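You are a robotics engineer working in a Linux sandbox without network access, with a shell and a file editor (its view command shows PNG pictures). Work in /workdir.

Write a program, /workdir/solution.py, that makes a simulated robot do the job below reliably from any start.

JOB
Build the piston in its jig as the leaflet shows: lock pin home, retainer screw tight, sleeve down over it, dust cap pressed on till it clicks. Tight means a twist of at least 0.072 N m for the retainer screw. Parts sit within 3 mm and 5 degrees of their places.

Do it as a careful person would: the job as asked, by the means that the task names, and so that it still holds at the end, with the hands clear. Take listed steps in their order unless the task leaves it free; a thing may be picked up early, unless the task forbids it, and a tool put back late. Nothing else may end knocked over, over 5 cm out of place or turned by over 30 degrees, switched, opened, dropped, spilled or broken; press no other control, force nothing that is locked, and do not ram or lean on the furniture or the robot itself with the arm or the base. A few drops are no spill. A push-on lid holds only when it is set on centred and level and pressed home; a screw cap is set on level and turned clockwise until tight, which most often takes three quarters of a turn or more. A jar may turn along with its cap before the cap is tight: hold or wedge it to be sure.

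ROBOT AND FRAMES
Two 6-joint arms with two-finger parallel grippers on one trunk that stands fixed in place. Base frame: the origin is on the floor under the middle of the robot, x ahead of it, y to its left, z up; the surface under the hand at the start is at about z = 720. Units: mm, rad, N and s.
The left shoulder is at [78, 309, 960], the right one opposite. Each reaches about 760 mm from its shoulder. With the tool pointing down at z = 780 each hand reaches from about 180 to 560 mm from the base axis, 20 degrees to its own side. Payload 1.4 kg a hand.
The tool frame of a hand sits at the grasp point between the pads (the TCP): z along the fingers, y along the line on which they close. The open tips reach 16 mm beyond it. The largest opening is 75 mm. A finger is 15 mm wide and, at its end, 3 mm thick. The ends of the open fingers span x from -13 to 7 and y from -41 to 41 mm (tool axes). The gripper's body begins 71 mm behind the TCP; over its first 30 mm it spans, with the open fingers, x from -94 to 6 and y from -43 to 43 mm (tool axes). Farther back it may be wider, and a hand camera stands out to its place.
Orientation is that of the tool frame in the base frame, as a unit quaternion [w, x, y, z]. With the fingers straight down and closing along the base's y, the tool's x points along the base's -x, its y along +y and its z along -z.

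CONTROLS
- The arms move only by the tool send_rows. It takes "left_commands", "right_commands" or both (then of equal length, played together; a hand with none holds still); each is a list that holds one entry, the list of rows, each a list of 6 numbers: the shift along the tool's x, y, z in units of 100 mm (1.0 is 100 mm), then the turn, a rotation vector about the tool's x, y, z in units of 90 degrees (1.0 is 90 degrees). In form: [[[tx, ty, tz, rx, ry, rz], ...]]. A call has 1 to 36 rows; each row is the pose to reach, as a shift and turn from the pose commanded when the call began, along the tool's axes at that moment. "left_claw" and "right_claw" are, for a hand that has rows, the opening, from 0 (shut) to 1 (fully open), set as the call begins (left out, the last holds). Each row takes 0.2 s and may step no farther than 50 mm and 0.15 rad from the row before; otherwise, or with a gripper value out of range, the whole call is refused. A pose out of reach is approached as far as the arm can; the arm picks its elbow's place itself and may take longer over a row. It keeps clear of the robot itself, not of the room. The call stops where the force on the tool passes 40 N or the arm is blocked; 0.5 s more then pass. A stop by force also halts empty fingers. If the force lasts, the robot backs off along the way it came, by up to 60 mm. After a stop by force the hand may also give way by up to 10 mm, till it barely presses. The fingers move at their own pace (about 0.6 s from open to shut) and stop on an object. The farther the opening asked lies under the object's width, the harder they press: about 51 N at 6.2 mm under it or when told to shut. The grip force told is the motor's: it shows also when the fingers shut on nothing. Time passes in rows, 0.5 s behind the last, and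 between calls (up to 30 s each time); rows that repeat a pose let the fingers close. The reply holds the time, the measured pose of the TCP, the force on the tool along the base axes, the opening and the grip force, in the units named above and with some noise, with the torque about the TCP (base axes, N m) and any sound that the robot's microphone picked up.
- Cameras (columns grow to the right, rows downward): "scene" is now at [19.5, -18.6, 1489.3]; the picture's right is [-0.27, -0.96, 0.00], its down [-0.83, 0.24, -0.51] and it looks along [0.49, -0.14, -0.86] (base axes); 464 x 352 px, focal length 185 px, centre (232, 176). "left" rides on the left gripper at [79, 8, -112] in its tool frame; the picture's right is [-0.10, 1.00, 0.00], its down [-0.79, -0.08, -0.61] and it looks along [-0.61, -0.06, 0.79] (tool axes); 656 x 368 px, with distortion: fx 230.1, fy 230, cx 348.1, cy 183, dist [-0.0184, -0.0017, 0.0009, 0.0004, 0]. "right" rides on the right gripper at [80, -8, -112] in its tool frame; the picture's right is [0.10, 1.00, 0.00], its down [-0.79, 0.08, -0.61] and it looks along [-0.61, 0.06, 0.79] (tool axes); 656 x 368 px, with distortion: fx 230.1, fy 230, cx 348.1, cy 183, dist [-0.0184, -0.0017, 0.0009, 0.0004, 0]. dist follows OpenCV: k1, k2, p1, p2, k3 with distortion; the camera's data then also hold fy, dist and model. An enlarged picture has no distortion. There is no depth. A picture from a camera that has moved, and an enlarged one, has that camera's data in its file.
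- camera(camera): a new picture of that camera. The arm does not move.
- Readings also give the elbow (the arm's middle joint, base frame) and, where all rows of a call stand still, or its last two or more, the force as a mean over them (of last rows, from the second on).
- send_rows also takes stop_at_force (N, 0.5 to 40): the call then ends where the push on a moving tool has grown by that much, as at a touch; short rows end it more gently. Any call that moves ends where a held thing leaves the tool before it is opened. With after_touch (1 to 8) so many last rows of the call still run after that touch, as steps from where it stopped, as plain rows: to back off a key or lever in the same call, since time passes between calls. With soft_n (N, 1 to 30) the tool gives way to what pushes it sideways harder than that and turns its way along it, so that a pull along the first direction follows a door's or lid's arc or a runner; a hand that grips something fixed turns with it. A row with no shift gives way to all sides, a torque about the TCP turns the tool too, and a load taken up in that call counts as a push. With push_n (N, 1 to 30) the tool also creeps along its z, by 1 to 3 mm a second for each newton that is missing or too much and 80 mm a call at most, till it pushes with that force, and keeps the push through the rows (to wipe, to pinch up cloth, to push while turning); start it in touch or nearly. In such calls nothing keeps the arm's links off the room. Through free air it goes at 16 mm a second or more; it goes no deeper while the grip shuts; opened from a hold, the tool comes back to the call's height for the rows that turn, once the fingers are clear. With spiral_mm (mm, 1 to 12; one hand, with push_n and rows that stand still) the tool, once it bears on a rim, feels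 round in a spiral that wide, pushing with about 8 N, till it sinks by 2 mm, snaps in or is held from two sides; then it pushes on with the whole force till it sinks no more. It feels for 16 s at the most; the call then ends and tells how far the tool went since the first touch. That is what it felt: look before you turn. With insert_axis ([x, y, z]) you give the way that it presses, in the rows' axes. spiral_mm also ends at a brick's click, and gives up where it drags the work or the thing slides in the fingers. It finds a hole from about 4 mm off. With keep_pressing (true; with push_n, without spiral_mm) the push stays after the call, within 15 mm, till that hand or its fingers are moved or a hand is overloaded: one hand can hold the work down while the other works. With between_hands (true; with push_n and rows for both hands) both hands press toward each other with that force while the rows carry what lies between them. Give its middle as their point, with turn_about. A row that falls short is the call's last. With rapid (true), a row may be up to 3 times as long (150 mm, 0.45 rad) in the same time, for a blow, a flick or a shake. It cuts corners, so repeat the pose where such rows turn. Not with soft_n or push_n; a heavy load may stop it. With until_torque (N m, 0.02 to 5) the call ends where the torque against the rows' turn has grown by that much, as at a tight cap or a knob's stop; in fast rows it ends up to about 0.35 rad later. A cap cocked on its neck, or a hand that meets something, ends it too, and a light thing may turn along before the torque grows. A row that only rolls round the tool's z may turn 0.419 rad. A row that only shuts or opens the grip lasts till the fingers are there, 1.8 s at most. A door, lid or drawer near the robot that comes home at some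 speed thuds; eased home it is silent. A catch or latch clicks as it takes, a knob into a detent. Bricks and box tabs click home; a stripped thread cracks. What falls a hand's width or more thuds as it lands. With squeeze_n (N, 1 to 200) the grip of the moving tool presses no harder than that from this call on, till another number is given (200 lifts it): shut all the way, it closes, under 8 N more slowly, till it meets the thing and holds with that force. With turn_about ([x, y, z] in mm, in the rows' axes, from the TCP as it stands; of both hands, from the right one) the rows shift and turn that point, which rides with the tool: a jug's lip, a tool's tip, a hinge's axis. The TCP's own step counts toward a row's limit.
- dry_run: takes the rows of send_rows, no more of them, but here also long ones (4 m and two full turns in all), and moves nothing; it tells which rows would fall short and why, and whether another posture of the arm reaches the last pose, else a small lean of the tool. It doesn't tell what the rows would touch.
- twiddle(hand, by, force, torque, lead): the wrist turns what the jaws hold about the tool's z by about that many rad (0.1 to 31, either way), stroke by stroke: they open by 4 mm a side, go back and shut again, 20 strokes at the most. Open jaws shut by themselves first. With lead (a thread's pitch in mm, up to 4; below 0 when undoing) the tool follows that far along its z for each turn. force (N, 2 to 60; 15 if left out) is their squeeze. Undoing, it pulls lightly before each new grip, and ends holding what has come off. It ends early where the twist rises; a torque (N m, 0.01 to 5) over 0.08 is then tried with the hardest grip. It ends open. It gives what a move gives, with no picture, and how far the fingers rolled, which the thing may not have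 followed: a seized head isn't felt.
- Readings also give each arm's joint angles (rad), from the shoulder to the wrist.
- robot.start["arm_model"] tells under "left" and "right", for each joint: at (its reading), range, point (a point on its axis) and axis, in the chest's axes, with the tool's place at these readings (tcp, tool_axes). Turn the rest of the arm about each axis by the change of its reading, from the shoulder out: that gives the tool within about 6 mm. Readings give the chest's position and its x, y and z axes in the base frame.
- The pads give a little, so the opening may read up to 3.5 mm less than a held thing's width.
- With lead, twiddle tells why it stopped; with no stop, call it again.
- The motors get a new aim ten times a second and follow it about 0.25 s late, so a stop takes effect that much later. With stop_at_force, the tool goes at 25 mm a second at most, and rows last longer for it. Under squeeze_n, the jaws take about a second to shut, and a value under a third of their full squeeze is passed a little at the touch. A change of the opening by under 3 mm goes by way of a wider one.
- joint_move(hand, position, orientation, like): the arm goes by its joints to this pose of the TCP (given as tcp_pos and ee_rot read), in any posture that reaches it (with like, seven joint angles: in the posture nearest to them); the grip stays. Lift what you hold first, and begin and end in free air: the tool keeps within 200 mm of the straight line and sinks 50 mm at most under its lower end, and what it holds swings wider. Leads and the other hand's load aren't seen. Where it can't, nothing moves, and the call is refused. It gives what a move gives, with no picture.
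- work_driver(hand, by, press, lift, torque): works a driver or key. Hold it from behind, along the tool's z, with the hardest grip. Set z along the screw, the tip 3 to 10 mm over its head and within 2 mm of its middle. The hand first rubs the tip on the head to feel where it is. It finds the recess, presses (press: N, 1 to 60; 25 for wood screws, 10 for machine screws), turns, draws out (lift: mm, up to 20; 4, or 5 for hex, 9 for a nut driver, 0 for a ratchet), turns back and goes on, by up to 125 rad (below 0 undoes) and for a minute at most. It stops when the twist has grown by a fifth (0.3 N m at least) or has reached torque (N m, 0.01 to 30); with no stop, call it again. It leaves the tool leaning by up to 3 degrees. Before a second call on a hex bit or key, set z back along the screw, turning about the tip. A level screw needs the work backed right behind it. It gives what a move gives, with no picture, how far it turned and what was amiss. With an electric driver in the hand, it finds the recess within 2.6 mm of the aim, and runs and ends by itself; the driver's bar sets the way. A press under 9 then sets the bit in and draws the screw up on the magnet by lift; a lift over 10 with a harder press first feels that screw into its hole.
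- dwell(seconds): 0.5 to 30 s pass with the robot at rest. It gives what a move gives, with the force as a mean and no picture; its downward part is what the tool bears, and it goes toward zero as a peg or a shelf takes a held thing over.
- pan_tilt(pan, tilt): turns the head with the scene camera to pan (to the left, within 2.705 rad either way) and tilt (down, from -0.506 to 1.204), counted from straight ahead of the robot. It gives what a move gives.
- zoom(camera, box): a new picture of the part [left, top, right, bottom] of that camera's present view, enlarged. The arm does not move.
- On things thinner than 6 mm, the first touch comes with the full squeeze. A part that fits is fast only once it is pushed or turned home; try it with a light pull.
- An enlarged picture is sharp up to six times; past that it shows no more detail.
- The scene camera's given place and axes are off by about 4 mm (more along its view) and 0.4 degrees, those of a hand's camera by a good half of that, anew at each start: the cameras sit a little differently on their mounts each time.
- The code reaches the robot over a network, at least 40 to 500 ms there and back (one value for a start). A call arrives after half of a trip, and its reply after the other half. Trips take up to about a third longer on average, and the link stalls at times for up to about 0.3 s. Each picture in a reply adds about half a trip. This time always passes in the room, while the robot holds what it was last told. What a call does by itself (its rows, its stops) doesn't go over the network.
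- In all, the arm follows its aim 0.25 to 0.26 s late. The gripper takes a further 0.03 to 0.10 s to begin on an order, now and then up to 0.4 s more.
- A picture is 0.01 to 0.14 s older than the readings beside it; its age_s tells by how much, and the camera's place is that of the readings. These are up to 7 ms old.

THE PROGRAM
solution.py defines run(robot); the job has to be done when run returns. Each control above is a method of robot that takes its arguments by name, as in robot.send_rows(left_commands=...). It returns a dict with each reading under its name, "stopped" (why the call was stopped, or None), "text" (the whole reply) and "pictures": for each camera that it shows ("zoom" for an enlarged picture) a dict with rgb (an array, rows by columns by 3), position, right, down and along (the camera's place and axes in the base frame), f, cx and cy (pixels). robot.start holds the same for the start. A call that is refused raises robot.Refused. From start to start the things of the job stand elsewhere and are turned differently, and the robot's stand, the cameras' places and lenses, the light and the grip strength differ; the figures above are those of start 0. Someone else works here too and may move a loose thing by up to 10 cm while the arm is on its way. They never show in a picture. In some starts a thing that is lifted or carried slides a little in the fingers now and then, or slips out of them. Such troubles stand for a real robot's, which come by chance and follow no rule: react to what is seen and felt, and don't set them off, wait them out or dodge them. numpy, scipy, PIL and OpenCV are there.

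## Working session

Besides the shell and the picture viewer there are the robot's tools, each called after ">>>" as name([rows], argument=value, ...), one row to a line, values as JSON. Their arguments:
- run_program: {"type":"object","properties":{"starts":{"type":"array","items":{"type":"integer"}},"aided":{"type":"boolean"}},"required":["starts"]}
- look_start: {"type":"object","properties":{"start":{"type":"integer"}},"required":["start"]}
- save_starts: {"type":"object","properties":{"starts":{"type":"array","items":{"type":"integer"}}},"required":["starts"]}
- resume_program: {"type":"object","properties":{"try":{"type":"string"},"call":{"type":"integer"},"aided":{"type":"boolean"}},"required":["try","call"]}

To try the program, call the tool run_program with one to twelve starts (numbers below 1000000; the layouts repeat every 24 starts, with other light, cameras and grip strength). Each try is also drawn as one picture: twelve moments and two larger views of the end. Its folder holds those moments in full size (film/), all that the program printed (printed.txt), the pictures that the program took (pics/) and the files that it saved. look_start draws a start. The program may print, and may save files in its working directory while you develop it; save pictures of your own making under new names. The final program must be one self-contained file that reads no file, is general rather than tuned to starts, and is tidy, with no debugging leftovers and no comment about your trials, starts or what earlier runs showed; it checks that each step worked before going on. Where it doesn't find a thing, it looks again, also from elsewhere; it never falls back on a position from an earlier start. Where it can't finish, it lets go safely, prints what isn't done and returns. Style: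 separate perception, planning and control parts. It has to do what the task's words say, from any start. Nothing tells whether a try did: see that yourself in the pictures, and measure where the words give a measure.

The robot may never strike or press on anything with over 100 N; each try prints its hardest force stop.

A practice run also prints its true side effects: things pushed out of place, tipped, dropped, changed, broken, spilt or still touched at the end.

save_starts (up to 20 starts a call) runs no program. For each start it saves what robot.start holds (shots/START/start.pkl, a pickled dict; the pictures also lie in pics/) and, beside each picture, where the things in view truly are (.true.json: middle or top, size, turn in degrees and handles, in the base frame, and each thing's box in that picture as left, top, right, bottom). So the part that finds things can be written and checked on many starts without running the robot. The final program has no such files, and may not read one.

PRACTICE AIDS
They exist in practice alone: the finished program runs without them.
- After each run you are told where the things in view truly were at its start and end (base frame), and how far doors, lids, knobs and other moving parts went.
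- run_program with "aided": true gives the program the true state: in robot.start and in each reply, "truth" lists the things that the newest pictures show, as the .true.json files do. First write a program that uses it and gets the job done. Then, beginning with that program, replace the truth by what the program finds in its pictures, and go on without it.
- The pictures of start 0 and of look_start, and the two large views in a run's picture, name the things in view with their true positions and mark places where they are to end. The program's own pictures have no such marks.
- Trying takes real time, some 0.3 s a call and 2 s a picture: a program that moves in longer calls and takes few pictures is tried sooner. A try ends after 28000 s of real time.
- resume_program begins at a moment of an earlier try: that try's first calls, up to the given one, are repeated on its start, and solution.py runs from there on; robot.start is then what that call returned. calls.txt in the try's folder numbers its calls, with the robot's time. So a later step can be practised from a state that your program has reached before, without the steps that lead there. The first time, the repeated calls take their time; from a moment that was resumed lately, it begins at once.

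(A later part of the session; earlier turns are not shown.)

```bash
cd /workdir; cat src/50_arm.py src/60_cell.py
```

```text
# ======================================================================================================
# Control
# ======================================================================================================

OPEN = 75.0


def camera_pose(picture):
    axes = np.transpose([picture[key] for key in ("right", "down", "along")])
    return frame(Rotation.from_matrix(axes).as_matrix(), picture["position"])


class Arm:
    """An arm and its gripper. It keeps track of what was commanded, and allows for the joints' friction and droop."""

    BAND = np.array([0.22, 1.3, 0.7, 0.75, 0.65, 0.7]) * DEG
    RUN_UP = np.array([0.55, 0.7, 0.7, 1.0, 1.0, 1.0]) * DEG
    JITTER = np.array([0.07, 0.13, 0.13, 0.17, 0.17, 0.08]) * DEG
    SHAKE = np.array([0, 0, 0, 1.6, 1.6, 2.0]) * DEG
    STIFFNESS = np.array([80, 80, 80, 5, 5, 5]) * 1e3

    def __init__(self, robot, side):
        start = robot.start
        self.robot, self.side = robot, side
        chest = frame(np.transpose(start["chest axes"]), start["chest position"])
        self.kinematics = Kinematics(start["arm_model"][side], chest)
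        self.lens = {key: start["pictures"][side][key] for key in ("f", "cx", "cy")}
        self.lens["size"] = np.array(start["pictures"][side]["rgb"].shape[1::-1])
        self.droop, self.band, self.play = np.zeros(6), self.BAND.copy(), np.zeros(6)
        self.aim = None
        self.load, self.grip = None, None
        self.clicked = False
        self.reserved = []
        self.other = None
        self.given_mount = inv(self.read(start)) @ camera_pose(start["pictures"][side])
        self.model = ArmModel(self.kinematics, self.given_mount)

    def read(self, reply):
        """Takes in the readings of a reply; gives the tool's pose as read."""
        w, *xyz = reply[self.side + "_ee_rot"]
        T = frame(Rotation.from_quat([*xyz, w]).as_matrix(), reply[self.side + "_tcp_pos"])
        self.q = self.kinematics.nearest(self.kinematics.from_readings(reply[self.side + "_joint angles"]), T)
        self.width = reply[self.side + "_gripper_width"]
        self.force = np.array(reply[self.side + "_force"])
        self.moment = np.array(reply[self.side + "_moment"])
        self.clicked |= any(sound in str(reply.get("heard")) for sound in ("snap", "click"))
        return T

    def read_camera(self, picture):
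        """The camera's place in a picture shows whether the arm has crept since the last readings."""
        self.q = self.kinematics.nearest(self.q, camera_pose(picture) @ inv(self.given_mount))

    @property
    def is_empty(self):
        return self.width < 2

    @property
    def posture(self):
        """The joints' angles behind the play of their gears."""
        return self.q - self.play

    @property
    def tool(self):
        return self.model.tool(self.posture)

    @property
    def camera(self):
        return self.tool @ self.model.mount

    def reach_for(self, T):
        q = self.model.solve(T)
        if (self.kinematics.slack(q) < -0.02).any():
            raise Trouble(f"the {self.side} arm cannot reach there")
        return q

    def jump(self, q):
        """Goes to a posture by the robot's own joint move, which also makes the command known again."""
        T = self.kinematics.pose(q + self.droop)
        x, y, z, w = Rotation.from_matrix(T[:3, :3]).as_quat()
        before = self.q
        self.read(self.robot.joint_move(hand=self.side, position=T[:3, 3].tolist(), orientation=[w, x, y, z],
                                        like=self.kinematics.to_readings(q + self.droop)))
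        self.aim = q + self.droop
        self.play = np.clip(self.play + self.q - before, -self.model.SLACK, self.model.SLACK)

    def send(self, aims, opening=None, **options):
        """Commands the postures, one a row. Raises Trouble if the robot stops the call or the load is lost."""
        rows = [self.aim]
        for aim in aims:
            step = untwist(inv(self.kinematics.pose(rows[-1])) @ self.kinematics.pose(aim))
            rows += list(np.linspace(rows[-1], aim, int(max(norm(step[:3]) / 46, norm(step[3:]) / 0.135)) + 2)[1:])
        if opening is not None:
            options[self.side + "_claw"] = float(np.clip(opening / OPEN, 0, 1))
        for chunk in np.array_split(np.array(rows[1:]), (len(rows) + 34) // 36):
            steps = untwist(inv(self.kinematics.pose(self.aim)) @ self.kinematics.pose(chunk))
            commands = [(steps / np.repeat([100, np.pi / 2], 3)).tolist()]
            reply = self.robot.send_rows(**{self.side + "_commands": commands}, **options)
            q = self.q
            for self.aim in chunk:
                moved = np.clip(q, self.aim - self.droop - self.band, self.aim - self.droop + self.band)
                q, self.play = moved, np.clip(self.play + moved - q, -self.model.SLACK, self.model.SLACK)
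            self.read(reply)
            cut_short = reply["stopped"] or "out of reach" in reply["text"] and "out of reach"
            if cut_short:
                self.start_afresh(reply)
            if self.load and self.is_empty:
                raise Trouble(f"the {self.load} slipped out of the fingers")
            if cut_short:
                raise Stopped(f"the {self.side} arm was stopped: {cut_short}")

    def start_afresh(self, reply):
        """After a stop the robot has changed the commands of both arms; this makes them known again."""
        self.other.read(reply)
        for arm, q in ((self, self.q), (self.other, self.other.q)):
            arm.aim = q
            with contextlib.suppress(self.robot.Refused):
                arm.jump(q)

    def aim_for(self, q, ways):
        """The command under which joints that come along these ways end at q; a way of 0 leaves a joint stuck."""
        return q + self.droop + ways * (self.band + self.model.SLACK) + (ways == 0) * self.play

    def strain(self, q, point, force):
        """By how much the joints give way when a point of the tool presses with that force."""
        return force @ self.kinematics.jacobian(q, point)[:3] / self.STIFFNESS

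    def note_lag(self, goal, ways):
        """Learns droop and friction from where joints that came along these ways through free air have stopped."""
        lag = (goal - self.posture) * (ways != 0)
        lag *= np.where(abs(lag) > 2.5 * self.JITTER, 0.8, 0.45)
        band = np.clip(self.band + 0.4 * ways * lag, 0.5 * self.BAND, 1.8 * self.BAND)
        self.droop, self.band = self.droop + lag - ways * (band - self.band), band
        strain = self.aim - self.q
        self.droop = np.clip(self.droop, strain - 1.5 * self.band, strain + 1.5 * self.band)

    def follow(self, postures, speed=200.0, free=True, press=np.zeros(3), **options):
        """Moves through the postures at about that speed (mm/s), easing in and out; gives the joints' last ways.

        free says that it touches nothing; press is a force that the fingertips keep up on the way.
        """
        path = np.vstack([self.posture, postures])
        legs = np.diff(path, axis=0)
        lengths = norm(legs * LEVERS, axis=1) + 1e-6
        along = np.r_[0, np.cumsum(lengths)]
        t = np.linspace(0, 1, int(along[-1] / (0.2 * speed) * 1.25) + 4)[1:]
        stations = along[-1] * (t - 0.1 * np.sin(2 * np.pi * t))
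        leg = np.minimum(np.searchsorted(along, stations) - 1, len(legs) - 1)
        rows = path[leg] + legs[leg] * ((stations - along[leg]) / lengths[leg])[:, None]
        ways = np.sign(legs) * (abs(legs) * len(legs) > 0.6 * self.JITTER + 0.1 * DEG)
        strain = np.array([self.strain(q, 14 * Z, press) for q in rows]) if press.any() else 0
        self.send(self.aim_for(rows, ways[leg]) + strain, **options)
        if free:
            self.note_lag(path[-1], (abs(legs[-1]) * len(legs) > self.RUN_UP) * ways[-1])
        return ways[-1]

    def line(self, T, speed=60.0, free=True, **options):
        """Moves the tool straight to a pose."""
        start = self.tool
        poses = between(start, T, int(norm(T[:3, 3] - start[:3, 3]) / 15) + 1)[1:]
        self.follow(self.reach_for(poses), speed, free, **options)

    def nudge(self, steps, ways):
        """Sets single joints anew: each backs off and creeps along its way to its goal, while the others stick."""
        ways = ways * (steps != 0)
        goal = self.posture + steps
        back = ways * np.maximum(self.RUN_UP + 2 * self.model.SLACK, ways * steps)
        aims = [self.aim_for(goal - back, -ways)] * 2 + list(self.aim_for(np.linspace(goal - back, goal, 7), ways))
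        self.send(aims)
        self.note_lag(goal, ways)

    def lead_joint(self, point, way):
        """The joint that alone carries a point of the tool most nearly along a way, and its turn for each mm of it."""
        J = self.kinematics.jacobian(self.posture, point)[:3]
        lead = np.argmax(abs(way @ unit(J.T).T) * (norm(J, axis=0) > 120) + [0, 0.05, 0, 0, 0, 0])
        return lead, 1 / (way @ J[:, lead])

    def miss(self, T, point, way, gap, tolerance):
        """How far the tool is from standing a gap before the pose T on the lead joint's arc, and each joint's effect.

        Both count in units of the tolerance, which is a distance and an angle.
        """
        lead, rate = self.lead_joint(point, way)
        now = self.model.tool(self.posture + np.eye(6)[lead] * rate * gap)
        J = self.kinematics.jacobian(self.posture, point)
        miss = np.r_[place(T, point) - place(now, point), rotation_vector(T[:3, :3] @ now[:3, :3].T)]
        weights = np.diag(1 / np.repeat(tolerance, 3))
        weights[:3, :3] -= np.outer(unit(J[:3, lead]), unit(J[:3, lead])) * (1 / tolerance[0] - 0.3)
        return weights @ miss, weights @ J

    def line_up(self, T, point, way, gap, tolerance, content=1.0, tries=10):
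        """Sets the tool so that one joint alone can carry it into the pose T. Gives whether it had to move."""
        for attempt in range(tries):
            miss, J = self.miss(T, point, way, gap, tolerance)
            if max(norm(miss[:3]), norm(miss[3:])) < (1 + 0.06 * attempt if attempt else content):
                return attempt > 0
            if norm(miss[:3]) * tolerance[0] > 5 or norm(miss[3:]) * tolerance[1] > 2 * DEG:
                lead, rate = self.lead_joint(point, way)
                self.line(self.model.tool(self.reach_for(T) - np.eye(6)[lead] * rate * gap))
            else:
                along = way @ unit(self.kinematics.jacobian(self.posture, point)[:3].T).T
                self.nudge(best_steps(J, miss, self.JITTER), np.where(abs(along) > 0.25, np.sign(along), 1))
        return True

    def advance(self, T, point, way, beyond=0.0, free=False):
        """Turns the lead joint alone, until a point of the tool is as far along the way as T has it, or beyond."""
        lead, rate = self.lead_joint(point, way)
        steps = np.eye(6)[lead] * rate * (self.behind(T, point, way) + beyond)
        goal = self.posture + steps
        self.send(self.aim_for(np.linspace(self.posture, goal, 7), np.sign(steps)))
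        if free:
            self.note_lag(goal, np.sign(steps))

    def lean(self, T, point, force, shake=False, rows=5):
        """Goes for the pose T and, where a point of the tool is held up, presses there with that force and no other."""
        goal = self.reach_for(T)
        strain = self.strain(self.posture, point, force)
        ways = np.clip((goal - self.posture + strain) / (0.25 * DEG), -1, 1)
        aim = self.aim_for(goal, ways) + strain
        phases = np.arange(8)[:, None] * np.pi / 2 + [0, 0, 0, 0, 1.6, 0.8]
        self.send([*np.linspace(self.aim, aim, rows + 1)[1:], *(aim + self.SHAKE * np.sin(phases))[:8 * shake], aim])

    def feed(self, T, point, way, limit, stride=9.0, enough=1.0, until_click=False):
        """Works a point of the tool along a way to the pose T. Where it sticks, it is pressed and urged onto the axis."""
        least, level, aside = self.behind(T, point, way), 0, np.zeros(3)
        forces = [0, 1.2, 2, 2, *np.geomspace(3, limit, 2 + round(limit / 5)), limit]
        for _ in range(45):
            if least < enough or level == len(forces) or until_click and self.clicked:
                break
            force = min(forces[level], limit)
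            try:
                self.lean(shift(-way * max(least - (4 if level else stride), -1)) @ T, point, force * way + aside, level > 1)
            except Stopped:
                break
            off = place(T, point) - place(self.tool, point)
            gain = least - way @ off
            if gain > 1.5 or way @ off < enough:
                least, level, aside = way @ off, max(level - (gain > 7), 0), 0.3 * aside
            else:
                level += 1
                aside = aside + 0.3 * (off - way * (way @ off)) * (level > 1)
                aside *= min(1, 0.8 * max(force, 1) / max(norm(aside), 1e-6))

    def twist_felt(self, point, ways):
        """The tool's twist about the upright through a point (N m): the mean of the reading and of what the joints' strain shows."""
        J = self.kinematics.jacobian(self.posture, point)[[0, 1, 2, 5]] / self.STIFFNESS / self.JITTER
        strain = (self.aim - self.q - self.droop - ways * self.band) / self.JITTER
        read = np.cross(self.tool[:3, :3] @ point, self.force)[2] - 1000 * self.moment[2]
        return (np.linalg.lstsq(J.T, strain, rcond=None)[0][3] + read) / 2000

    def behind(self, T, point, way):
        return way @ (place(T, point) - place(self.tool, point))

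    def relax(self, **options):
        """Takes the strain out of the joints where they stand."""
        self.send(np.linspace(self.aim, self.q + self.droop, 4)[1:], **options)

    def set_jaws(self, opening, **options):
        self.send([self.q + self.droop] * 7, opening, **options)


def best_steps(J, miss, jitter):
    """The turns of at most four joints that are expected to leave the least of a miss."""
    best, least = None, np.inf
    for count in (1, 2, 3, 4):
        for chosen in map(list, itertools.combinations(range(6), count)):
            steps = np.zeros(6)
            steps[chosen] = np.linalg.lstsq(J[:, chosen], miss, rcond=None)[0]
            left = np.sum((miss - J @ steps) ** 2) + np.sum((J * jitter)[:, chosen] ** 2)
            if left < least:
                best, least = steps, left
    return best
class Cell:
    """The robot at its bench: what it knows, and the moves that all steps share."""

    def __init__(self, robot):
        self.bench = Bench()
        self.arms = [Arm(robot, side) for side in ("left", "right")]
        self.arms[0].other, self.arms[1].other = self.arms[::-1]
        self.eyes = Eyes(robot, self.bench, self.arms)
        self.planner = Planner(self.bench, self.arms)
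        self.grasps = GraspPlanner(self.planner)

    def parking(self, arm):
        return arm.kinematics.solve(shift([250, np.copysign(450, arm.kinematics.base[1]), 990]) @ DOWN)

    def go(self, arm, q, speed=220.0):
        if norm((q - arm.posture) * LEVERS) > 3:
            arm.follow(self.planner.route(arm, q), speed)

    def park(self, arm):
        if norm((self.parking(arm) - arm.posture) * LEVERS) > 40:
            self.go(arm, self.parking(arm), 260)

    def park_both(self):
        for arm in sorted(self.arms, key=lambda arm: -arm.tool[2, 3]):
            self.park(arm)

    def watch(self, arm, target, but):
        """Brings a hand to where it sees the target; gives a list with that hand, or an empty one."""
        q = self.planner.lookout(arm, target, but)
        if q is None:
            return []
        self.go(arm, q)
        return [arm]

    def wake(self):
        """Finds the things, and learns where the hands truly are."""
        for arm in self.arms:
            arm.jump(self.parking(arm))
            if arm.width < OPEN - 1:
                arm.set_jaws(OPEN)
            self.eyes.fit_mount(arm)
        for pan in (0.0, -0.15, 0.15):
            self.eyes.face_bench(pan)
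            self.eyes.survey()
            if all(name in self.bench.poses for name in ("jig", "driver")):
                break
        if "jig" not in self.bench.poses:
            raise Trouble("the jig is not to be found")
        jig = self.bench.poses["jig"]
        self.bench.poses["jig"] = shift([*jig[:2, 3], TABLE]) @ spin(Z, bearing(jig[:3, 0]))
        for arm in self.arms:
            self.calibrate(arm)
            self.park(arm)

    def calibrate(self, arm, count=8):
        """Shows the jig to a hand's camera from postures that differ as much as they can."""
        target = place(self.bench.poses["jig"], 45 * Z)
        sights = arm.model.sights
        for _ in range(3 * count):
            if len(sights) >= count:
                return
            first = len(sights) < 2
            q, eyes = self.planner.viewpoints(arm, target, (250, 330) if first else (190, 280), 58 if first else 40, but=["jig"])
            way = unit(eyes - target)
            q = q[(way[:, 2] > 0.35) & (way[:, 2] < 0.9) & (way[:, 0] < 0.3)]
            apart = norm((q[:, None] - ([s[0] for s in sights] or [arm.posture])) * [1.5, 1, 1, 1, 1, 0.6], axis=2).min(1)
            order = np.argsort(-apart if sights else apart)
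            with contextlib.suppress(Trouble):
                if len(order):
                    arm.follow(self.planner.route(arm, q[self.planner.random.choice(order[:4])], 55 if first else 30), 260)
                    self.eyes.sight_jig(arm, (45, 28, 20, 14)[min(len(sights), 3)])
        raise Trouble(f"the {arm.side} camera does not make out the jig")

    def overlook(self, target, distances, but=()):
        """Brings a hand over a spot on the table; gives that hand, if one can get there."""
        arm, q = self.planner.overlook(target, distances, but)
        if arm:
            self.park(arm.other)
            if arm.width < OPEN - 1:
                arm.set_jaws(OPEN)
            self.go(arm, q)
        return arm

    def search(self, name):
        """Looks for a loose thing with the head's camera, then with the hands', first where the head cannot see."""
        bench, eyes, kind = self.bench, self.eyes, KINDS[name]
        self.park_both()
        view = overview = eyes.survey_again()
        x, y = grid(*(np.arange(low, high, 20.0) for low, high in AREA.T))
        spots = np.c_[x, y, np.full(len(x), TABLE + 8)]
        near = norm(spots[:, None] - spots[::3], axis=2) < 90
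        chance = np.where(view.screened(spots), 10.0, 1.0) * (np.min([p.distance(spots + 5 * Z) for p in bench.prisms()], 0) > 0)
        chance *= 1 + 19 * (norm(spots - eyes.last_seen.get(name, 0), axis=1) < 160)
        for _ in range(14):
            eyes.pick_out(view, name, kind.fallen)
            if name in bench.poses:
                arm = self.overlook(bench.middle(name), (170, 240), [name])
                if not arm or eyes.examine(arm, name, fallen=True):
                    return
                eyes.forget(name, refuted=True)
                if view is not overview:
                    view = overview
                    continue
            around = near[:, (chance @ near).argmax()]
            target = np.average(spots[around], 0, chance[around] + 1e-9)
            chance[around] *= 0.5
            arm = self.overlook(target, (220, 330))
            if arm:
                view = eyes.look(arm, target, 130)
                chance[view.inside(view.project(spots), 30) & ~view.screened(spots) & (norm(spots - target, axis=1) < 150)] *= 0.05
        raise Trouble(f"the {name} is not to be found")
```

```bash
cd /workdir; cat src/61_handling.py src/62_fitting.py src/70_job.py
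```

```text
class Handling:
    """Picks parts up and lays them down."""

    SIGHT = 50.0

    def __init__(self, cell):
        self.cell, self.bench, self.eyes, self.planner = cell, cell.bench, cell.eyes, cell.planner
        self.move, self.origin = None, None

    def fetch(self, part):
        """Ends with the part in a hand that can seat it; gives that hand's move."""
        for _ in range(7):
            move = self.approach(part)
            self.pick_up(move)
            if move.seats:
                return move
            self.lay_down(move, move.goal)
            if move.topples:
                self.eyes.forget(move.part.name)
        raise Trouble(f"the {part.name} does not come to lie so that it can be taken")

    def approach(self, part):
        """Chooses a move and looks at its part from above, until the look bears the choice out."""
        for _ in range(5):
            if part.name not in self.bench.poses:
                self.cell.search(part.name)
            move = self.cell.grasps.choose(part)
            arm, name = move.arm, move.part.name
            believed = move.tool_on(self.bench.poses[name])
            self.cell.park(arm.other)
            if arm.width < OPEN - 1:
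                arm.set_jaws(OPEN)
            above = arm.model.solve(np.array([raised(believed, h) for h in self.SIGHT + np.arange(0, 50, 15)]))
            self.cell.go(arm, above[np.minimum(self.planner.clearance(arm, above), 10).argmax()])
            if not self.eyes.examine(arm, name):
                self.eyes.forget(name, refuted=True)
                self.cell.search(name)
                continue
            change = untwist(inv(believed) @ move.tool_on(self.bench.poses[name]))
            if norm(change[:3]) < 12 and norm(change[3:]) < 6 * DEG:
                return move
        raise Trouble(f"the {part.name} is not to be found")

    def pick_up(self, move):
        arm, name, tips = move.arm, move.part.name, 12 * Z
        T = move.tool_on(self.bench.poses[name])
        arm.line(raised(T, GraspPlanner.LIFT), opening=move.opening)
        arm.line(raised(T, 12), 40)
        self.eyes.refine(arm, name)
        T = move.tool_on(self.bench.poses[name])
        way = unit(T[:3, 3] - raised(T, 1)[:3, 3])
        for attempt in range(5):
            if attempt:
                arm.line(raised(T, 16), 40)
            arm.line(raised(T, 1), 30)
            if arm.behind(T, tips, way) > 1:
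                arm.advance(T, tips, way, -0.3)
            if norm(place(arm.tool, tips) - place(T, tips)) < move.hold.leeway * (1 + 0.15 * attempt):
                break
        arm.set_jaws(0, squeeze_n=move.part.squeeze)
        if not -4.5 < arm.width - move.hold.width < 2.5:
            self.let_go(arm, move.opening)
            raise Trouble(f"the fingers did not shut on the {name} as they should")
        del self.bench.poses[name]
        self.move, self.origin = move, T @ inv(move.grasp)
        grip = inv(arm.tool) @ self.origin
        arm.load, arm.grip = name, shift(-place(grip @ move.grasp, tips) * Y) @ grip
        arm.line(shift(GraspPlanner.LIFT * Z) @ arm.tool, 40, False)
        self.eyes.check_grip(arm)

    def let_go(self, arm, opening):
        """Opens the fingers and draws them away from what they held."""
        arm.relax()
        if arm.load:
            self.bench.poses[arm.load] = arm.tool @ arm.grip
        arm.load = None
        arm.set_jaws(opening)
        arm.line(raised(arm.tool, GraspPlanner.LIFT + 10), 40, False)

    def lay_down(self, move, goal):
        arm, grasps = move.arm, self.cell.grasps
        self.cell.go(arm, arm.reach_for(shift(grasps.LIFT * Z) @ grasps.letting_go(move, goal)), 150)
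        self.eyes.check_grip(arm)
        arm.line(shift(-Z) @ grasps.letting_go(move, goal), 30, False)
        self.let_go(arm, min(move.opening, move.hold.width + 18))
        self.bench.poses[move.part.name] = goal

    def free_hands(self):
        """Puts back what a hand holds, and draws the hands away from the things; gives where a lost part fell."""
        fell = None
        for arm in self.cell.arms:
            arm.reserved = []
            if arm.load and arm.is_empty:
                fell = place(arm.tool @ arm.grip, KINDS[arm.load].middle)
                self.eyes.last_seen[arm.load] = np.r_[fell[:2], TABLE]
                arm.load = None
            if arm.load and self.planner.clearance(arm, arm.posture)[0] > -1:
                self.lay_down(self.move, self.origin)
            elif arm.load or self.planner.clearance(arm, arm.posture)[0] < 5:
                self.let_go(arm, arm.width + 12 * bool(arm.load or not arm.is_empty))
        return fell
class Insertion:
    """Sets the part that a hand holds into its seat, up to where the fingers have to let go."""

    GAP = 5.5

    def __init__(self, cell, move):
        self.cell, self.arm, self.part = cell, move.arm, move.part
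        self.turn = inv(cell.bench.seat(move.part)) @ move.goal
        self.way = move.goal[:3, :3] @ move.part.inward
        self.observers = []

    def tool_at(self, distance):
        return self.part.before(self.cell.bench.seat(self.part) @ self.turn, distance) @ inv(self.arm.grip)

    @property
    def tip(self):
        return place(self.arm.grip, self.part.tip)

    @property
    def short(self):
        return self.part.let_go_at(self.arm.grip)

    @property
    def left(self):
        """How far the part still has to go."""
        return self.arm.behind(self.tool_at(0), self.tip, self.way)

    @property
    def aside(self):
        """How far its tip is beside the seat's axis."""
        return norm(np.cross(place(self.tool_at(0), self.tip) - place(self.arm.tool, self.tip), self.way))

    def has_entered(self):
        return self.left < max(self.part.entry - 2, min(self.short + 1.2, self.part.entry - 0.3)) and self.aside < 6

    def measure(self):
        cell, arm = self.cell, self.arm
        cell.eyes.measure(arm, self.observers, self.part)
        if cell.planner.clearance(arm, arm.reach_for(self.tool_at(self.short)), extra=NO_BALLS, alone=True)[0] < -1.5:
            raise Trouble(f"the {self.part.name} has turned too far in the fingers")

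    def carry_out(self):
        """Gives the hands that then see the part."""
        cell, arm, part = self.cell, self.arm, self.part
        if not self.has_entered():
            cell.go(arm, arm.reach_for(self.tool_at(part.entry + 14)), 150)
        arm.reserved = [arm.reach_for(self.tool_at(part.short))]
        self.observers = cell.watch(arm.other, place(self.tool_at(part.entry + 3), self.tip), [part.on])
        arm.reserved = []
        for _ in range(7):
            if not self.has_entered():
                self.enter()
            if self.work_in():
                return [arm, *self.observers]
            self.withdraw()
        raise Trouble(f"the {part.name} does not go in")

    def work_in(self):
        """Feeds the part on as long as it is seen to be on its way in; gives whether the fingers may let go."""
        arm, part = self.arm, self.part
        hopeful = self.has_entered()
        for _ in range(3):
            before = self.left
            if hopeful:
                arm.feed(self.tool_at(self.short), self.tip, self.way, part.force)
            stuck = hopeful and self.left > max(before - 0.5, self.short + 1)
            arm.relax()
            self.measure()
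            if self.left < self.short + part.slack and (self.has_entered() or self.aside < part.tolerance[0]):
                return True
            hopeful = self.has_entered() or self.left < part.entry + 1.5 and self.aside < 2.5 * part.tolerance[0]
            if stuck or not hopeful:
                break
        return False

    def enter(self):
        arm, part = self.arm, self.part
        for content in (1, 1.4, 1.8, 2.2):
            self.measure()
            if not arm.line_up(self.tool_at(max(part.entry - 0.7, self.short)), self.tip, self.way, self.GAP, part.tolerance, content):
                break
        for beyond in (1.0, 3.0):
            if not self.has_entered():
                arm.advance(self.tool_at(max(part.entry - 4, self.short)), self.tip, self.way, beyond)

    def withdraw(self):
        arm, part = self.arm, self.part
        if self.left < part.entry - 4:
            arm.feed(self.tool_at(part.entry - 4), self.tip, -self.way, part.force, enough=3.0)
        arm.relax()
        arm.line(self.tool_at(part.entry + self.GAP + 4), 30, False)


def push_home(cell, part, limit, beyond):
    """Pushes a part into its seat with shut fingers, with up to that force or till it clicks; gives the hand."""
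    now = cell.bench.poses[part.name]
    seat = now @ shift(part.inward * cell.bench.misfit(part)[0])
    move = cell.grasps.choose_push(part, seat)
    arm, way, tips = move.arm, seat[:3, :3] @ part.inward, place(inv(move.grasp), part.shown)
    cell.park(arm.other)
    arm.set_jaws(0, squeeze_n=25)
    cell.go(arm, arm.reach_for(part.before(now, 12) @ move.grasp), 150)
    cell.eyes.set_true(arm)
    arm.line_up(now @ move.grasp, tips, way, 8, (1.2, 2 * DEG))
    arm.feed(part.before(seat, -beyond) @ move.grasp, tips, way, limit, 6.0, until_click=True)
    arm.relax()
    arm.line(part.before(seat, 25) @ move.grasp, 40, False)
    return arm


class Tightening:
    """Turns the screw home with the fingertips, stroke by stroke; they slide on its head before harm is done."""

    SQUEEZE, OPENING = 46, 21.0
    FREE_TWIST, TIGHT_TWIST = 0.06, 0.06

    def __init__(self, cell):
        self.cell = cell
        self.seat = shift(cell.bench.seat(PARTS["screw"])[:3, 3])
        self.axis = cell.bench.poses["jig"][:3, 3]
        self.arm, long = cell.grasps.choose_stroke(self.seat, cell.arms, 14)
        short = cell.grasps.choose_stroke(self.seat, [self.arm], 6)[1]
        self.long, self.short = inv(self.seat) @ long, inv(self.seat) @ short
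        self.drift = np.zeros(3)

    def carry_out(self):
        """Gives the hand, once three of the last four strokes have met the twist of a tight screw."""
        cell, arm = self.cell, self.arm
        cell.park(arm.other)
        arm.set_jaws(self.OPENING)
        cell.go(arm, arm.reach_for(shift(25 * Z) @ self.seat @ self.long[0]), 150)
        stroke, free, tight, missed = self.long, [self.FREE_TWIST] * 2, [], 0
        arm.line(shift(7 * Z) @ self.seat @ stroke[0], 40)
        for _ in range(60):
            self.seat = cell.eyes.gauge_stack([arm])
            met = self.turn(stroke)
            missed = missed + 1 if met is None else 0
            if met is not None:
                tight.append(met > np.median(free) + self.TIGHT_TWIST)
                free += [met] * (not tight[-1])
            if missed == 4 or sum(tight[-4:]) >= 3:
                break
            stroke = self.short if missed or any(tight[-2:]) else self.long
            self.hover_to(self.seat @ stroke[0])
        arm.line(shift(30 * Z) @ arm.tool, 40, False)
        if sum(tight[-4:]) < 3:
            raise Trouble("the screw does not come tight")
        return arm

    def hover_to(self, T):
        """Takes the open fingers round the screw's head to just over a pose."""
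        now, axis = self.arm.tool, self.seat[:3, 3]
        poses = between(now, T, 12)
        tips = place(inv(T), axis)
        poses[:, :3, 3] = axis + 5 * Z - poses[:, :3, :3] @ tips
        self.arm.follow(self.arm.reach_for(poses), 280)

    def turn(self, stroke):
        """One stroke, which ends on the jig's axis. Gives the twist at its end, or None if the fingers lost the head."""
        arm, poses, level = self.arm, self.seat @ stroke, np.array([1, 1, 0])
        tips = place(inv(poses[0]), self.seat[:3, 3])
        arm.line_up(poses[0], tips, -Z, 4, (1.2, 3 * DEG))
        for beyond in (0.8, 1.5):
            if arm.behind(poses[0], tips, -Z) > 1.2:
                arm.advance(poses[0], tips, -Z, beyond)
        arm.set_jaws(0, squeeze_n=self.SQUEEZE)
        met = None
        if arm.width > 6.2:
            share = np.arange(len(poses))[:, None] / (len(self.long) - 1)
            way = (self.axis - self.seat[:3, 3]) * level - self.drift
            with contextlib.suppress(Stopped):
                ways = arm.follow(arm.reach_for(shift(share * way) @ poses), 220, False, press=-2 * Z)
                self.drift += 0.4 * (place(arm.tool, tips) - self.axis) * level * (stroke is self.long)
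                met = -arm.twist_felt(tips, ways) if arm.width > 5.5 else None
        arm.set_jaws(self.OPENING)
        return met
# ======================================================================================================
# The job
# ======================================================================================================

class Job:
    """Mounts the parts one after the other, and looks after each try whether it worked."""

    TRIES = 6

    def __init__(self, robot):
        self.cell = Cell(robot)
        self.bench, self.eyes = self.cell.bench, self.cell.eyes
        self.handling = Handling(self.cell)
        self.troubles = (Trouble, robot.Refused)
        self.finishes = {"pin": self.push_pin, "screw": self.tighten_screw, "cap": self.press_cap}

    def mount(self, part):
        upset = False
        for arm in self.cell.arms:
            arm.clicked = False
        for _ in range(self.TRIES):
            try:
                if upset:
                    self.recover(part)
                upset = False
                if self.work_on(part):
                    self.bench.mount(part)
                    return
            except self.troubles as trouble:
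                print(f"{part.name}: {trouble}")
                self.cell.grasps.failures += [(arm, arm.posture) for arm in self.cell.arms]
                upset = True
        raise Trouble(f"the {part.name} is not home after {self.TRIES} tries")

    def work_on(self, part):
        """Does what is still to be done for a part; gives whether it is then home."""
        finish = self.finishes.get(part.name)
        if not (self.bench.has_entered(part) if finish else self.bench.is_home(part)):
            move = self.handling.fetch(part)
            arms = Insertion(self.cell, move).carry_out()
            self.handling.let_go(move.arm, move.hold.width + 10)
            self.eyes.inspect(arms, part)
        if finish and not (self.bench.has_entered(part) and finish(part)):
            return False
        return self.bench.is_home(part)

    def recover(self, part):
        """Frees the hands, and looks at the seat if the part may be there; elsewhere it has to be looked for."""
        fell, seat = self.handling.free_hands(), self.bench.seat(part)
        if fell is not None and norm(np.cross(fell - seat[:3, 3], seat[:3, 2])) < 25:
            self.bench.poses[part.name] = seat
        if self.bench.misfit(part)[1] < 25 and self.bench.misfit(part)[0] < part.entry + 20:
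            self.look_at(part, [])
        else:
            self.eyes.forget(part.name)

    def look_at(self, part, arms):
        """Measures a part at its seat with the given hands, where they are, and with the others from the side."""
        target = place(self.bench.poses[part.name], part.shown / 2)
        for arm in [arm for arm in self.cell.arms if arm not in arms]:
            arms = arms + self.cell.watch(arm, target, [part.name, part.on])
        self.eyes.inspect(arms, part)

    def push_pin(self, part):
        if not self.bench.is_home(part):
            self.look_at(part, [push_home(self.cell, part, 5, 2.5)])
        return True

    def tighten_screw(self, part):
        self.look_at(part, [Tightening(self.cell).carry_out()])
        return True

    def press_cap(self, part):
        if not any(arm.clicked for arm in self.cell.arms):
            self.look_at(part, [push_home(self.cell, part, 22, 8)])
        return any(arm.clicked for arm in self.cell.arms)

    def withdraw(self):
        """Leaves the bench with empty hands."""
        for step in (self.handling.free_hands, self.handling.free_hands, self.cell.park_both):
            try:
                step()
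            except self.troubles as trouble:
                print(f"While drawing the hands back: {trouble}")


def run(robot):
    job = Job(robot)
    try:
        job.cell.wake()
        for part in PARTS.values():
            job.mount(part)
    except job.troubles as trouble:
        print(f"Giving up: {trouble}")
    job.withdraw()
    missing = [name for name in PARTS if name not in job.bench.mounted]
    print(f"Not done: {', '.join(missing)}" if missing else "The piston is built.")
```

```bash
cd /workdir; cat dev/harness.py; cat dev/e3.py; cat dev/vw.py; cat dev/t26.py
```

```text
# ---- dev harness ----
import pickle,os,time,traceback
from PIL import Image
np.set_printoptions(precision=2,suppress=True,linewidth=170)
CAP=3300
class TimeUp(BaseException): pass
class Proxy:
    def __init__(s,robot): s.r=robot; s.start=robot.start; s.n=0; s.Refused=robot.Refused; s.truth={}; s.clock=0
    def __getattr__(s,k):
        if k.startswith('__'): raise AttributeError(k)
        def f(**a):
            out=getattr(s.r,k)(**a); s.n+=1; s.clock=out.get('clock',s.clock); s.last=out
            for t in out.get('truth') or []: s.truth[t['name']]=t
            if out.get('stopped') or out.get('heard') or 'out of reach' in out.get('text',''): print('   [reply %d]'%s.n,str(out.get('stopped'))[:110],'heard',out.get('heard'),'out of reach' in out.get('text',''),flush=True)
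            if s.clock>CAP: raise TimeUp()
            return out
        return f
def plain(o,memo):
    if isinstance(o,Proxy): return ('proxy',)
    for n,k in KINDS.items():
        if o is k.shape: return ('shape',n)
    if isinstance(o,dict): return ('dict',{k:plain(v,memo) for k,v in o.items()})
    if isinstance(o,(list,tuple)): return ('list' if isinstance(o,list) else 'tuple',[plain(v,memo) for v in o])
    if type(o).__name__ in globals() and hasattr(o,'__dict__') and type(o).__name__!='Rotation':
        if id(o) in memo: return ('ref',id(o))
        memo[id(o)]=1; return ('obj',type(o).__name__,id(o),plain(vars(o),memo))
    return ('raw',o)
def unplain(p,memo,proxy):
    k=p[0]
    if k=='proxy': return proxy
    if k=='shape': return KINDS[p[1]].shape
    if k=='dict': return {a:unplain(b,memo,proxy) for a,b in p[1].items()}
    if k in('list','tuple'): return (list if k=='list' else tuple)(unplain(v,memo,proxy) for v in p[1])
    if k=='ref': return memo[p[1]]
    if k=='obj':
        o=memo[p[2]]=object.__new__(globals()[p[1]]); vars(o).update(unplain(p[3],memo,proxy)); return o
    return p[1]
def save(label,job):
    pickle.dump((PX.n,plain(job,{})),open('ck_%s.pkl'%label,'wb')); print('== checkpoint',label,'call',PX.n,'t %.0f cpu %.0f'%(PX.clock,time.process_time()))
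def restore(path):
    PX.n,p=pickle.load(open(path,'rb')); return unplain(p,{},PX)
def proxy(robot):
    global PX; PX=Proxy(robot); return PX
NV=[0]
def keep(view,things,label):
    NV[0]+=1; os.makedirs('v',exist_ok=True)
    pickle.dump(dict(rgb=view.rgb,f=view.focal,c=view.centre+.5,pose=view.pose,screens=plain(view.screens,{}),things=plain(list(things),{})),open('v/%03d_c%d_%s.pkl'%(NV[0],PX.n,label),'wb'))
_Fit=Fit.__init__
def wrap_method(cls,name,after):
    f=getattr(cls,name)
    def g(*a,**k):
        r=f(*a,**k); after(r,*a,**k); return r
    setattr(cls,name,g)
def sd(info):
    return np.sqrt(np.diag(np.linalg.inv(info+1e-6*np.eye(6))))*np.repeat([1,1/DEG],3)
def show(T): return untwist(T)*np.repeat([1,1/DEG],3)
def log(*a): print('[%d %.0fs]'%(PX.n,PX.clock),*a,flush=True)
def before_method(cls,name,before):
    f=getattr(cls,name)
    def g(*a,**k):
        before(*a,**k); return f(*a,**k)
    setattr(cls,name,g)
LOOKS=[]
def instrument(views=True):
    wrap_method(Eyes,'look',lambda v,e,arm,*a: LOOKS.append((v,arm.side)))
    def flush(e,names,label,last=4):
        if views:
            for v,side in LOOKS[-last:]:
                th=[(e.bench.shapes[n],e.bench.poses[n]) for n in names if n in e.bench.poses]+[(e.bench.shapes[a.load],a.tool@a.grip) for a in e.arms if a.load]
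                keep(v,th,label+'_'+side[0])
        LOOKS.clear()
    globals()['flush']=flush
    f0=Eyes.examine; s0=settle_on; SC=[]
    def so(*a,**k):
        r=s0(*a,**k); SC.append(round(r.score,2) if r else None); return r
    globals()['settle_on']=so
    def examine(e,arm,name,**a):
        T=e.bench.poses[name]; t=arm.tool; SC.clear(); r=f0(e,arm,name,**a); U=e.bench.poses[name]
        log('examine',name,arm.side,a or '',r and round(r.score,2),'at',e.bench.middle(name),U[:3,2],'moved',place(U,KINDS[name].middle)-place(T,KINDS[name].middle),'turn',rotation_vector(U[:3,:3]@T[:3,:3].T)/DEG,'dz %.1f'%(arm.tool-t)[2,3],'scores',np.array(SC))
        LOOKS[-1][0].pose=arm.camera; flush(e,[name],('st_' if a else 'ex_')+name,1); return r
    Eyes.examine=examine
    def ins(r,e,arms,part):
        log('inspect',part.name,'score %.2f edges %.2f worst %.2f col %.2f'%(r.score,r.edges,r.worst,r.colour),show(inv(e.bench.seat(part))@r.pose),'misfit',e.bench.misfit(part)*[1,1,1/DEG]); flush(e,['jig',part.name],'done_'+part.name)
    wrap_method(Eyes,'gauge_stack',lambda r,e,arms: flush(e,['retainer'],'gauge',1))
    r0=Eyes.refine
    def refine(e,arm,name):
        T=e.bench.poses[name]; t=arm.tool; r=r0(e,arm,name); U=e.bench.poses[name]
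        log('refine',name,'score %.2f seen %.2f'%(r.score,r.seen),'moved',place(U,KINDS[name].middle)-place(T,KINDS[name].middle),'turn',rotation_vector(U[:3,:3]@T[:3,:3].T)/DEG,'dz %.1f'%(arm.tool-t)[2,3])
        LOOKS[-1][0].pose=arm.camera; flush(e,[name],'rf_'+name,1); return r
    Eyes.refine=refine
    TW={}
    def tf(r,arm,p,ways):
        mz=(arm.moment+np.cross(-arm.tool[:3,:3]@p/1000,arm.force))[2]; TW.update(mz=mz,tw=-2*r-mz,w=arm.width,end=place(arm.tool,p))
    wrap_method(Arm,'twist_felt',tf)
    def tn(r,t,stroke):
        log('stroke',len(stroke),'met',r and round(r,3),*(['Mz %.3f tw %.3f w %.1f'%(TW['mz'],TW['tw'],TW['w']),'end',TW['end']-[*t.axis[:2],t.seat[2,3]]] if TW else []),'seat',t.seat[:2,3]-t.axis[:2]); TW.clear()
    wrap_method(Tightening,'turn',tn)
    wrap_method(Eyes,'pick_out',lambda r,e,v,n,rests: PX.clock>20 and (log('pick_out',n,*([e.bench.middle(n).round(),e.bench.poses[n][:3,2]] if n in e.bench.poses else [None])),keep(v,[(e.bench.shapes[n],e.bench.poses[n])] if n in e.bench.poses else [],'search_'+n)))
    wrap_method(Eyes,'survey',lambda r,e: log('survey',{n:e.bench.middle(n).round().tolist() for n in KINDS if n in e.bench.poses}))
    wrap_method(GraspPlanner,'choose_stroke',lambda r,g,*a: log('choose_stroke',r[0].side,len(r[1]),'tilt %d'%round(np.arccos(-r[1][0][2,2])/DEG)))
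    wrap_method(Eyes,'inspect',ins)
    wrap_method(GraspPlanner,'choose_push',lambda m,g,part,seat: log('push',m.arm.side,'cost %.1f'%m.cost,'z',(seat@m.grasp)[:3,2],'y',(seat@m.grasp)[:3,1],'lever',g.leverage((seat@m.grasp)[None],seat)))
    def fl(fit,e,arm,views,*a):
        log('  load',arm.load,len(views),'edges',np.array([Fit.judge(v,e.bench.shapes[arm.load],fit.pose)[0] for v in views]),'change',show(fit.pose@inv(arm.tool@arm.grip))[3:],place(fit.pose,PARTS[arm.load].tip)-place(arm.tool@arm.grip,PARTS[arm.load].tip),'w %.1f'%arm.width)
    wrap_method(Eyes,'fit_load',fl)
    wrap_method(Eyes,'fit_seated',lambda fit,e,name,views,*a,**k: log('  seated',name,'edges',np.array([Fit.judge(v,e.bench.shapes[name],fit.pose)[0] for v in views]),'at',place(inv(e.bench.poses['jig']),fit.pose[:3,3]),'axis',(fit.pose[:3,2]@e.bench.poses['jig'][:3,:3])/DEG))
    wrap_method(Eyes,'register',lambda fit,e,arm,v: log('  reg',arm.side,'%.2f'%fit.edges,show(inv(e.bench.poses['jig'])@fit.pose)))
    wrap_method(Eyes,'check_grip',lambda r,e,arm: flush(e,[],'grip_'+arm.load,1))
    def me(r,e,arm,obs,part):
        flush(e,['jig',part.on],'me_'+part.name); T=inv(e.bench.seat(part))@arm.tool@arm.grip
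        log('measure',part.name,'tip',place(T,part.tip)-part.tip,'axis',T[:2,2]/DEG,'spin %.1f'%(bearing(T[:3,0])/DEG))
    wrap_method(Eyes,'measure',me)
    wrap_method(Arm,'line_up',lambda r,arm,T,p,way,gap,tol,*a: log('line_up',r,'lead',arm.lead_joint(p,way)[0],'miss',arm.miss(T,p,way,gap,tol)[0]))
    wrap_method(Arm,'advance',lambda r,arm,T,p,way,*a,**k: log('advance',a,'off',place(arm.tool,p)-place(T,p),'rot',rotation_vector(arm.tool[:3,:3]@T[:3,:3].T)/DEG))
    wrap_method(Arm,'line',lambda r,arm,T,*a,**k: log('line',arm.side[0],'off',(arm.tool-T)[:3,3],'rot',rotation_vector(arm.tool[:3,:3]@T[:3,:3].T)/DEG))
    wrap_method(Arm,'set_jaws',lambda r,arm,o,**k: log('jaws',arm.side[0],o,'->',arm.width))
    def ch(m,g,part):
        part=m.part; r=(m,m.seats); d=lambda T:'tilt %d slope %d'%(np.arccos(-T[2,2])/DEG*np.sign(-T[2,0]),abs(np.arcsin(T[2,1]))/DEG)
        log('choose',part.name,m.arm.side,'hold',part.holds.index(m.hold),'seat' if r[1] else 'TOPPLE' if m.topples else 'LAY','cost %.1f'%m.cost,'spare %d skew %d'%(m.opening-m.hold.width,m.skew/DEG),d(m.tool_on(g.bench.poses[part.name])),'|',d(m.goal@m.grasp))
    wrap_method(GraspPlanner,'choose',ch)
    wrap_method(Arm,'lean',lambda r,arm,T,p,F,*a,**k: log('  lean F %.1f'%norm(F),'off',place(arm.tool,p)-place(T,p),'rot',rotation_vector(arm.tool[:3,:3]@T[:3,:3].T)/DEG,'read',arm.force))
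    wrap_method(Arm,'feed',lambda r,arm,T,p,way,*a,**k: log('feed',r,'left %.1f'%arm.behind(T,p,way)))
    def nl(arm,goal,ways):
        import sys
        with open('lag.txt','a') as f: f.write(' '.join([arm.side,sys._getframe(2).f_code.co_name]+['%.5f'%x for x in np.r_[arm.q,arm.aim,ways,goal-arm.posture,arm.droop,arm.band]])+'\n')
    before_method(Arm,'note_lag',nl)
START=int(os.getcwd().split('start')[-1]) if 'start' in os.getcwd() else -1
def dev_run(robot,ck=None,only=None):
    px=proxy(robot); job=Job(px)
    if ck:
        c=restore(ck); job.cell=c; job.bench=c.bench; job.eyes=c.eyes; job.handling=Handling(c)
    instrument(); t0=time.time()
    try:
        if not ck: job.cell.wake(); save('woken',job.cell)
        for part in PARTS.values():
            if part.name in job.bench.mounted or only and part.name not in only: continue
            try: job.mount(part)
            except job.troubles as t:
                print('FAILED',part.name,t); break
            save(part.name,job.cell); print('== real %.0f'%(time.time()-t0))
        job.withdraw()
    except TimeUp: print('TIME UP')
    except Exception: traceback.print_exc(file=__import__('sys').stdout)
    print('MOUNTED',job.bench.mounted,'t %.0f'%PX.clock)
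def run(robot):
    if START in (4,1): Tightening.SQUEEZE=200
    dev_run(robot)
"""python3 vw.py rundir pattern... [-c cols] [-s scale] [-n no overlay]  -> /tmp/a.png"""
from dv import *
import sys,lib
def unpl(p,memo):
    k=p[0]
    if k=='shape': return KINDS[p[1]].shape
    if k=='dict': return {a:unpl(b,memo) for a,b in p[1].items()}
    if k in('list','tuple'): return (list if k=='list' else tuple)(unpl(v,memo) for v in p[1])
    if k=='ref': return memo[p[1]]
    if k=='proxy': return None
    if k=='obj':
        o=memo[p[2]]=object.__new__(getattr(lib,p[1])); vars(o).update(unpl(p[3],memo)); return o
    return p[1]
def loadv(f):
    d=pickle.load(open(f,'rb')); v=View(d['rgb'],d['f'],d['c'],d['pose']); v.screens=unpl(d['screens'],{}); return v,unpl(d['things'],{})
def loadck(f): return unpl(pickle.load(open(f,'rb'))[1],{})
def files(run,pats): return [f for p in pats for f in sorted(glob.glob(f'/workdir/runs/{run}*/v/{p}*'))]
if __name__=='__main__':
    a=sys.argv[1:]; o={'-c':2,'-s':1.}
    for k in o:
        if k in a: i=a.index(k); o[k]=type(o[k])(a[i+1]); del a[i:i+2]
    no='-n' in a; crop='-k' in a; a=[x for x in a if x not in('-n','-k')]; ims=[]
    for f in files(a[0],a[1:]):
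        v,th=loadv(f); print(f.split('/')[-1],end=' ')
        if crop:
            ims.append(draw(v,th,o['-s'],True) if not no else draw(v,th,o['-s'],True))
        else: ims.append(draw(v,[] if no else th,o['-s'],False))
    if crop: sheet(ims,cols=o['-c'],size=1300//o['-c'])
    else: mont(ims,'/tmp/a.png',o['-c'])
"""offline examine on a saved view"""
from vw import *
import sys,types
run,ck,pat,name=sys.argv[1:5]
for f in files(run,pat.split(',')):
    c=loadck(glob.glob(f'/workdir/runs/{run}*/ck_{ck}.pkl')[0]); v,th=loadv(f); e=c.eyes; b=c.bench
    b.shapes.update({n:k.shape for n,k in KINDS.items()})
    b.poses[name]=th[0][1]; e.look=lambda *a: v; e.take_in=lambda *a: None
    t0=time.time(); fit=e.examine(c.arms[1],name,fallen=True)
    print(f.split('/')[-1],fit and (round(fit.score,2),place(fit.pose,KINDS[name].middle),fit.pose[:3,2],'gap %.1f'%b.gap(name,fit.pose)),'%.1fs'%(time.time()-t0))
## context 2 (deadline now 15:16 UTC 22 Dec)
src/*.py = final-form pieces; `python3 build.py [dev script]` joins them into solution.py (and dev/lib.py). Closed-form IK in src/22_kinematics.py.
ILC test (runs 013/014): approach of 20 mm in 8 rows with all joints moving >=0.8 deg repeats to ~0.5 mm/axis (0.1-0.2 deg per joint); twist/reversal do not help -> tap, check depth, retry.
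```

```bash
cd /workdir; grep -n -E "TEST DROP|no drop|== real|FAILED|MOUNTED|^[a-z]+: " runs/028_start*/printed.txt | cut -c1-220
```

```text
runs/028_start1/printed.txt:48:== real 248
runs/028_start1/printed.txt:141:== real 479
runs/028_start1/printed.txt:153:[218 521s] no drop pose
runs/028_start1/printed.txt:188:== real 599
runs/028_start1/printed.txt:231:== real 693
runs/028_start1/printed.txt:245:[316 713s] TEST DROP screw [ 692.23 -295.5   771.84] axis [0.13 0.04 0.99]
runs/028_start1/printed.txt:247:screw: test drop
runs/028_start1/printed.txt:670:screw: the screw does not come tight
runs/028_start1/printed.txt:789:screw: the right arm was stopped: stopped in row 7 (right hand): the held thing left the tool; the commanded pose is now the measured one
runs/028_start1/printed.txt:803:screw: the right arm was stopped: stopped in row 5 (right hand): the held thing left the tool; the commanded pose is now the measured one
runs/028_start1/printed.txt:832:screw: no free way for the left arm
runs/028_start1/printed.txt:867:screw: the screw does not come tight
runs/028_start1/printed.txt:868:FAILED screw the screw is not home after 6 tries
runs/028_start1/printed.txt:879:[1170 2756s] no drop pose
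runs/028_start1/printed.txt:885:MOUNTED ['jig', 'rod', 'pin', 'seal', 'retainer'] t 2779
runs/028_start10/printed.txt:12:[58 163s] TEST DROP rod [ 460.09 -228.84  797.86] axis [0.45 0.89 0.01]
runs/028_start10/printed.txt:14:rod: test drop
runs/028_start10/printed.txt:36:rod: the right arm was stopped: out of reach
runs/028_start10/printed.txt:44:rod: the right arm was stopped: out of reach
runs/028_start10/printed.txt:53:rod: the right arm was stopped: out of reach
runs/028_start10/printed.txt:70:rod: the rod slipped out of the fingers
runs/028_start10/printed.txt:114:== real 587
runs/028_start10/printed.txt:177:== real 737
runs/028_start10/printed.txt:224:== real 829
runs/028_start10/printed.txt:240:[334 825s] no drop pose
runs/028_start10/printed.txt:334:== real 1069
runs/028_start10/printed.txt:501:== real 1885
runs/028_start10/printed.txt:512:[678 1523s] TEST DROP sleeve [417.67 198.61 797.29] axis [-0.23  0.84  0.49]
runs/028_start10/printed.txt:514:sleeve: test drop
runs/028_start10/printed.txt:519:sleeve: no hand can get at the sleeve
runs/028_start10/printed.txt:525:sleeve: the right arm was stopped: out of reach
runs/028_start10/printed.txt:529:sleeve: no hand can get at the sleeve
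runs/028_start10/printed.txt:533:sleeve: no hand can get at the sleeve
runs/028_start10/printed.txt:537:sleeve: no hand can get at the sleeve
runs/028_start10/printed.txt:538:FAILED sleeve the sleeve is not home after 6 tries
runs/028_start10/printed.txt:539:MOUNTED ['jig', 'rod', 'pin', 'seal', 'retainer', 'screw'] t 1717
runs/028_start2/printed.txt:71:== real 327
runs/028_start2/printed.txt:154:== real 523
runs/028_start2/printed.txt:168:[232 562s] TEST DROP seal [ 443.01 -433.15  787.84] axis [-0.09 -0.07  0.99]
runs/028_start2/printed.txt:170:seal: test drop
runs/028_start2/printed.txt:301:seal: the seal slipped out of the fingers
runs/028_start2/printed.txt:367:seal: the left arm was stopped: out of reach
runs/028_start2/printed.txt:425:seal: the left arm was stopped: out of reach
runs/028_start2/printed.txt:584:seal: the seal does not come to lie so that it can be taken
runs/028_start2/printed.txt:663:seal: the right arm was stopped: stopped in row 2 (right hand): the force on the tool passed its limit at 40 N (the readings are from after the stop); the commanded pose is now the measure
runs/028_start2/printed.txt:664:FAILED seal the seal is not home after 6 tries
runs/028_start2/printed.txt:676:[910 2602s] TEST DROP screw [ 418.75 -208.12  780.65] axis [-0.02 -0.2   0.98]
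runs/028_start2/printed.txt:777:[1031 2974s] TEST DROP cap [459.81 -81.13 797.33] axis [-0.17  0.2   0.97]
runs/028_start2/printed.txt:845:MOUNTED ['jig', 'rod', 'pin'] t 3306
runs/028_start4/printed.txt:62:== real 307
runs/028_start4/printed.txt:80:[135 348s] TEST DROP pin [ 478.25 -288.35  807.46] axis [ 0.24 -0.93  0.28]
runs/028_start4/printed.txt:82:pin: test drop
runs/028_start4/printed.txt:96:pin: the pin slipped out of the fingers
runs/028_start4/printed.txt:191:== real 661
runs/028_start4/printed.txt:237:== real 786
runs/028_start4/printed.txt:249:[340 824s] TEST DROP retainer [ 477.85 -273.    786.47] axis [-0.15 -0.08  0.99]
runs/028_start4/printed.txt:251:retainer: test drop
runs/028_start4/printed.txt:302:== real 938
runs/028_start4/printed.txt:465:== real 1658
runs/028_start4/printed.txt:476:[620 1488s] no drop pose
runs/028_start4/printed.txt:512:== real 1785
runs/028_start4/printed.txt:581:== real 1995
runs/028_start4/printed.txt:582:MOUNTED ['jig', 'rod', 'pin', 'seal', 'retainer', 'screw', 'sleeve', 'cap'] t 1749
```

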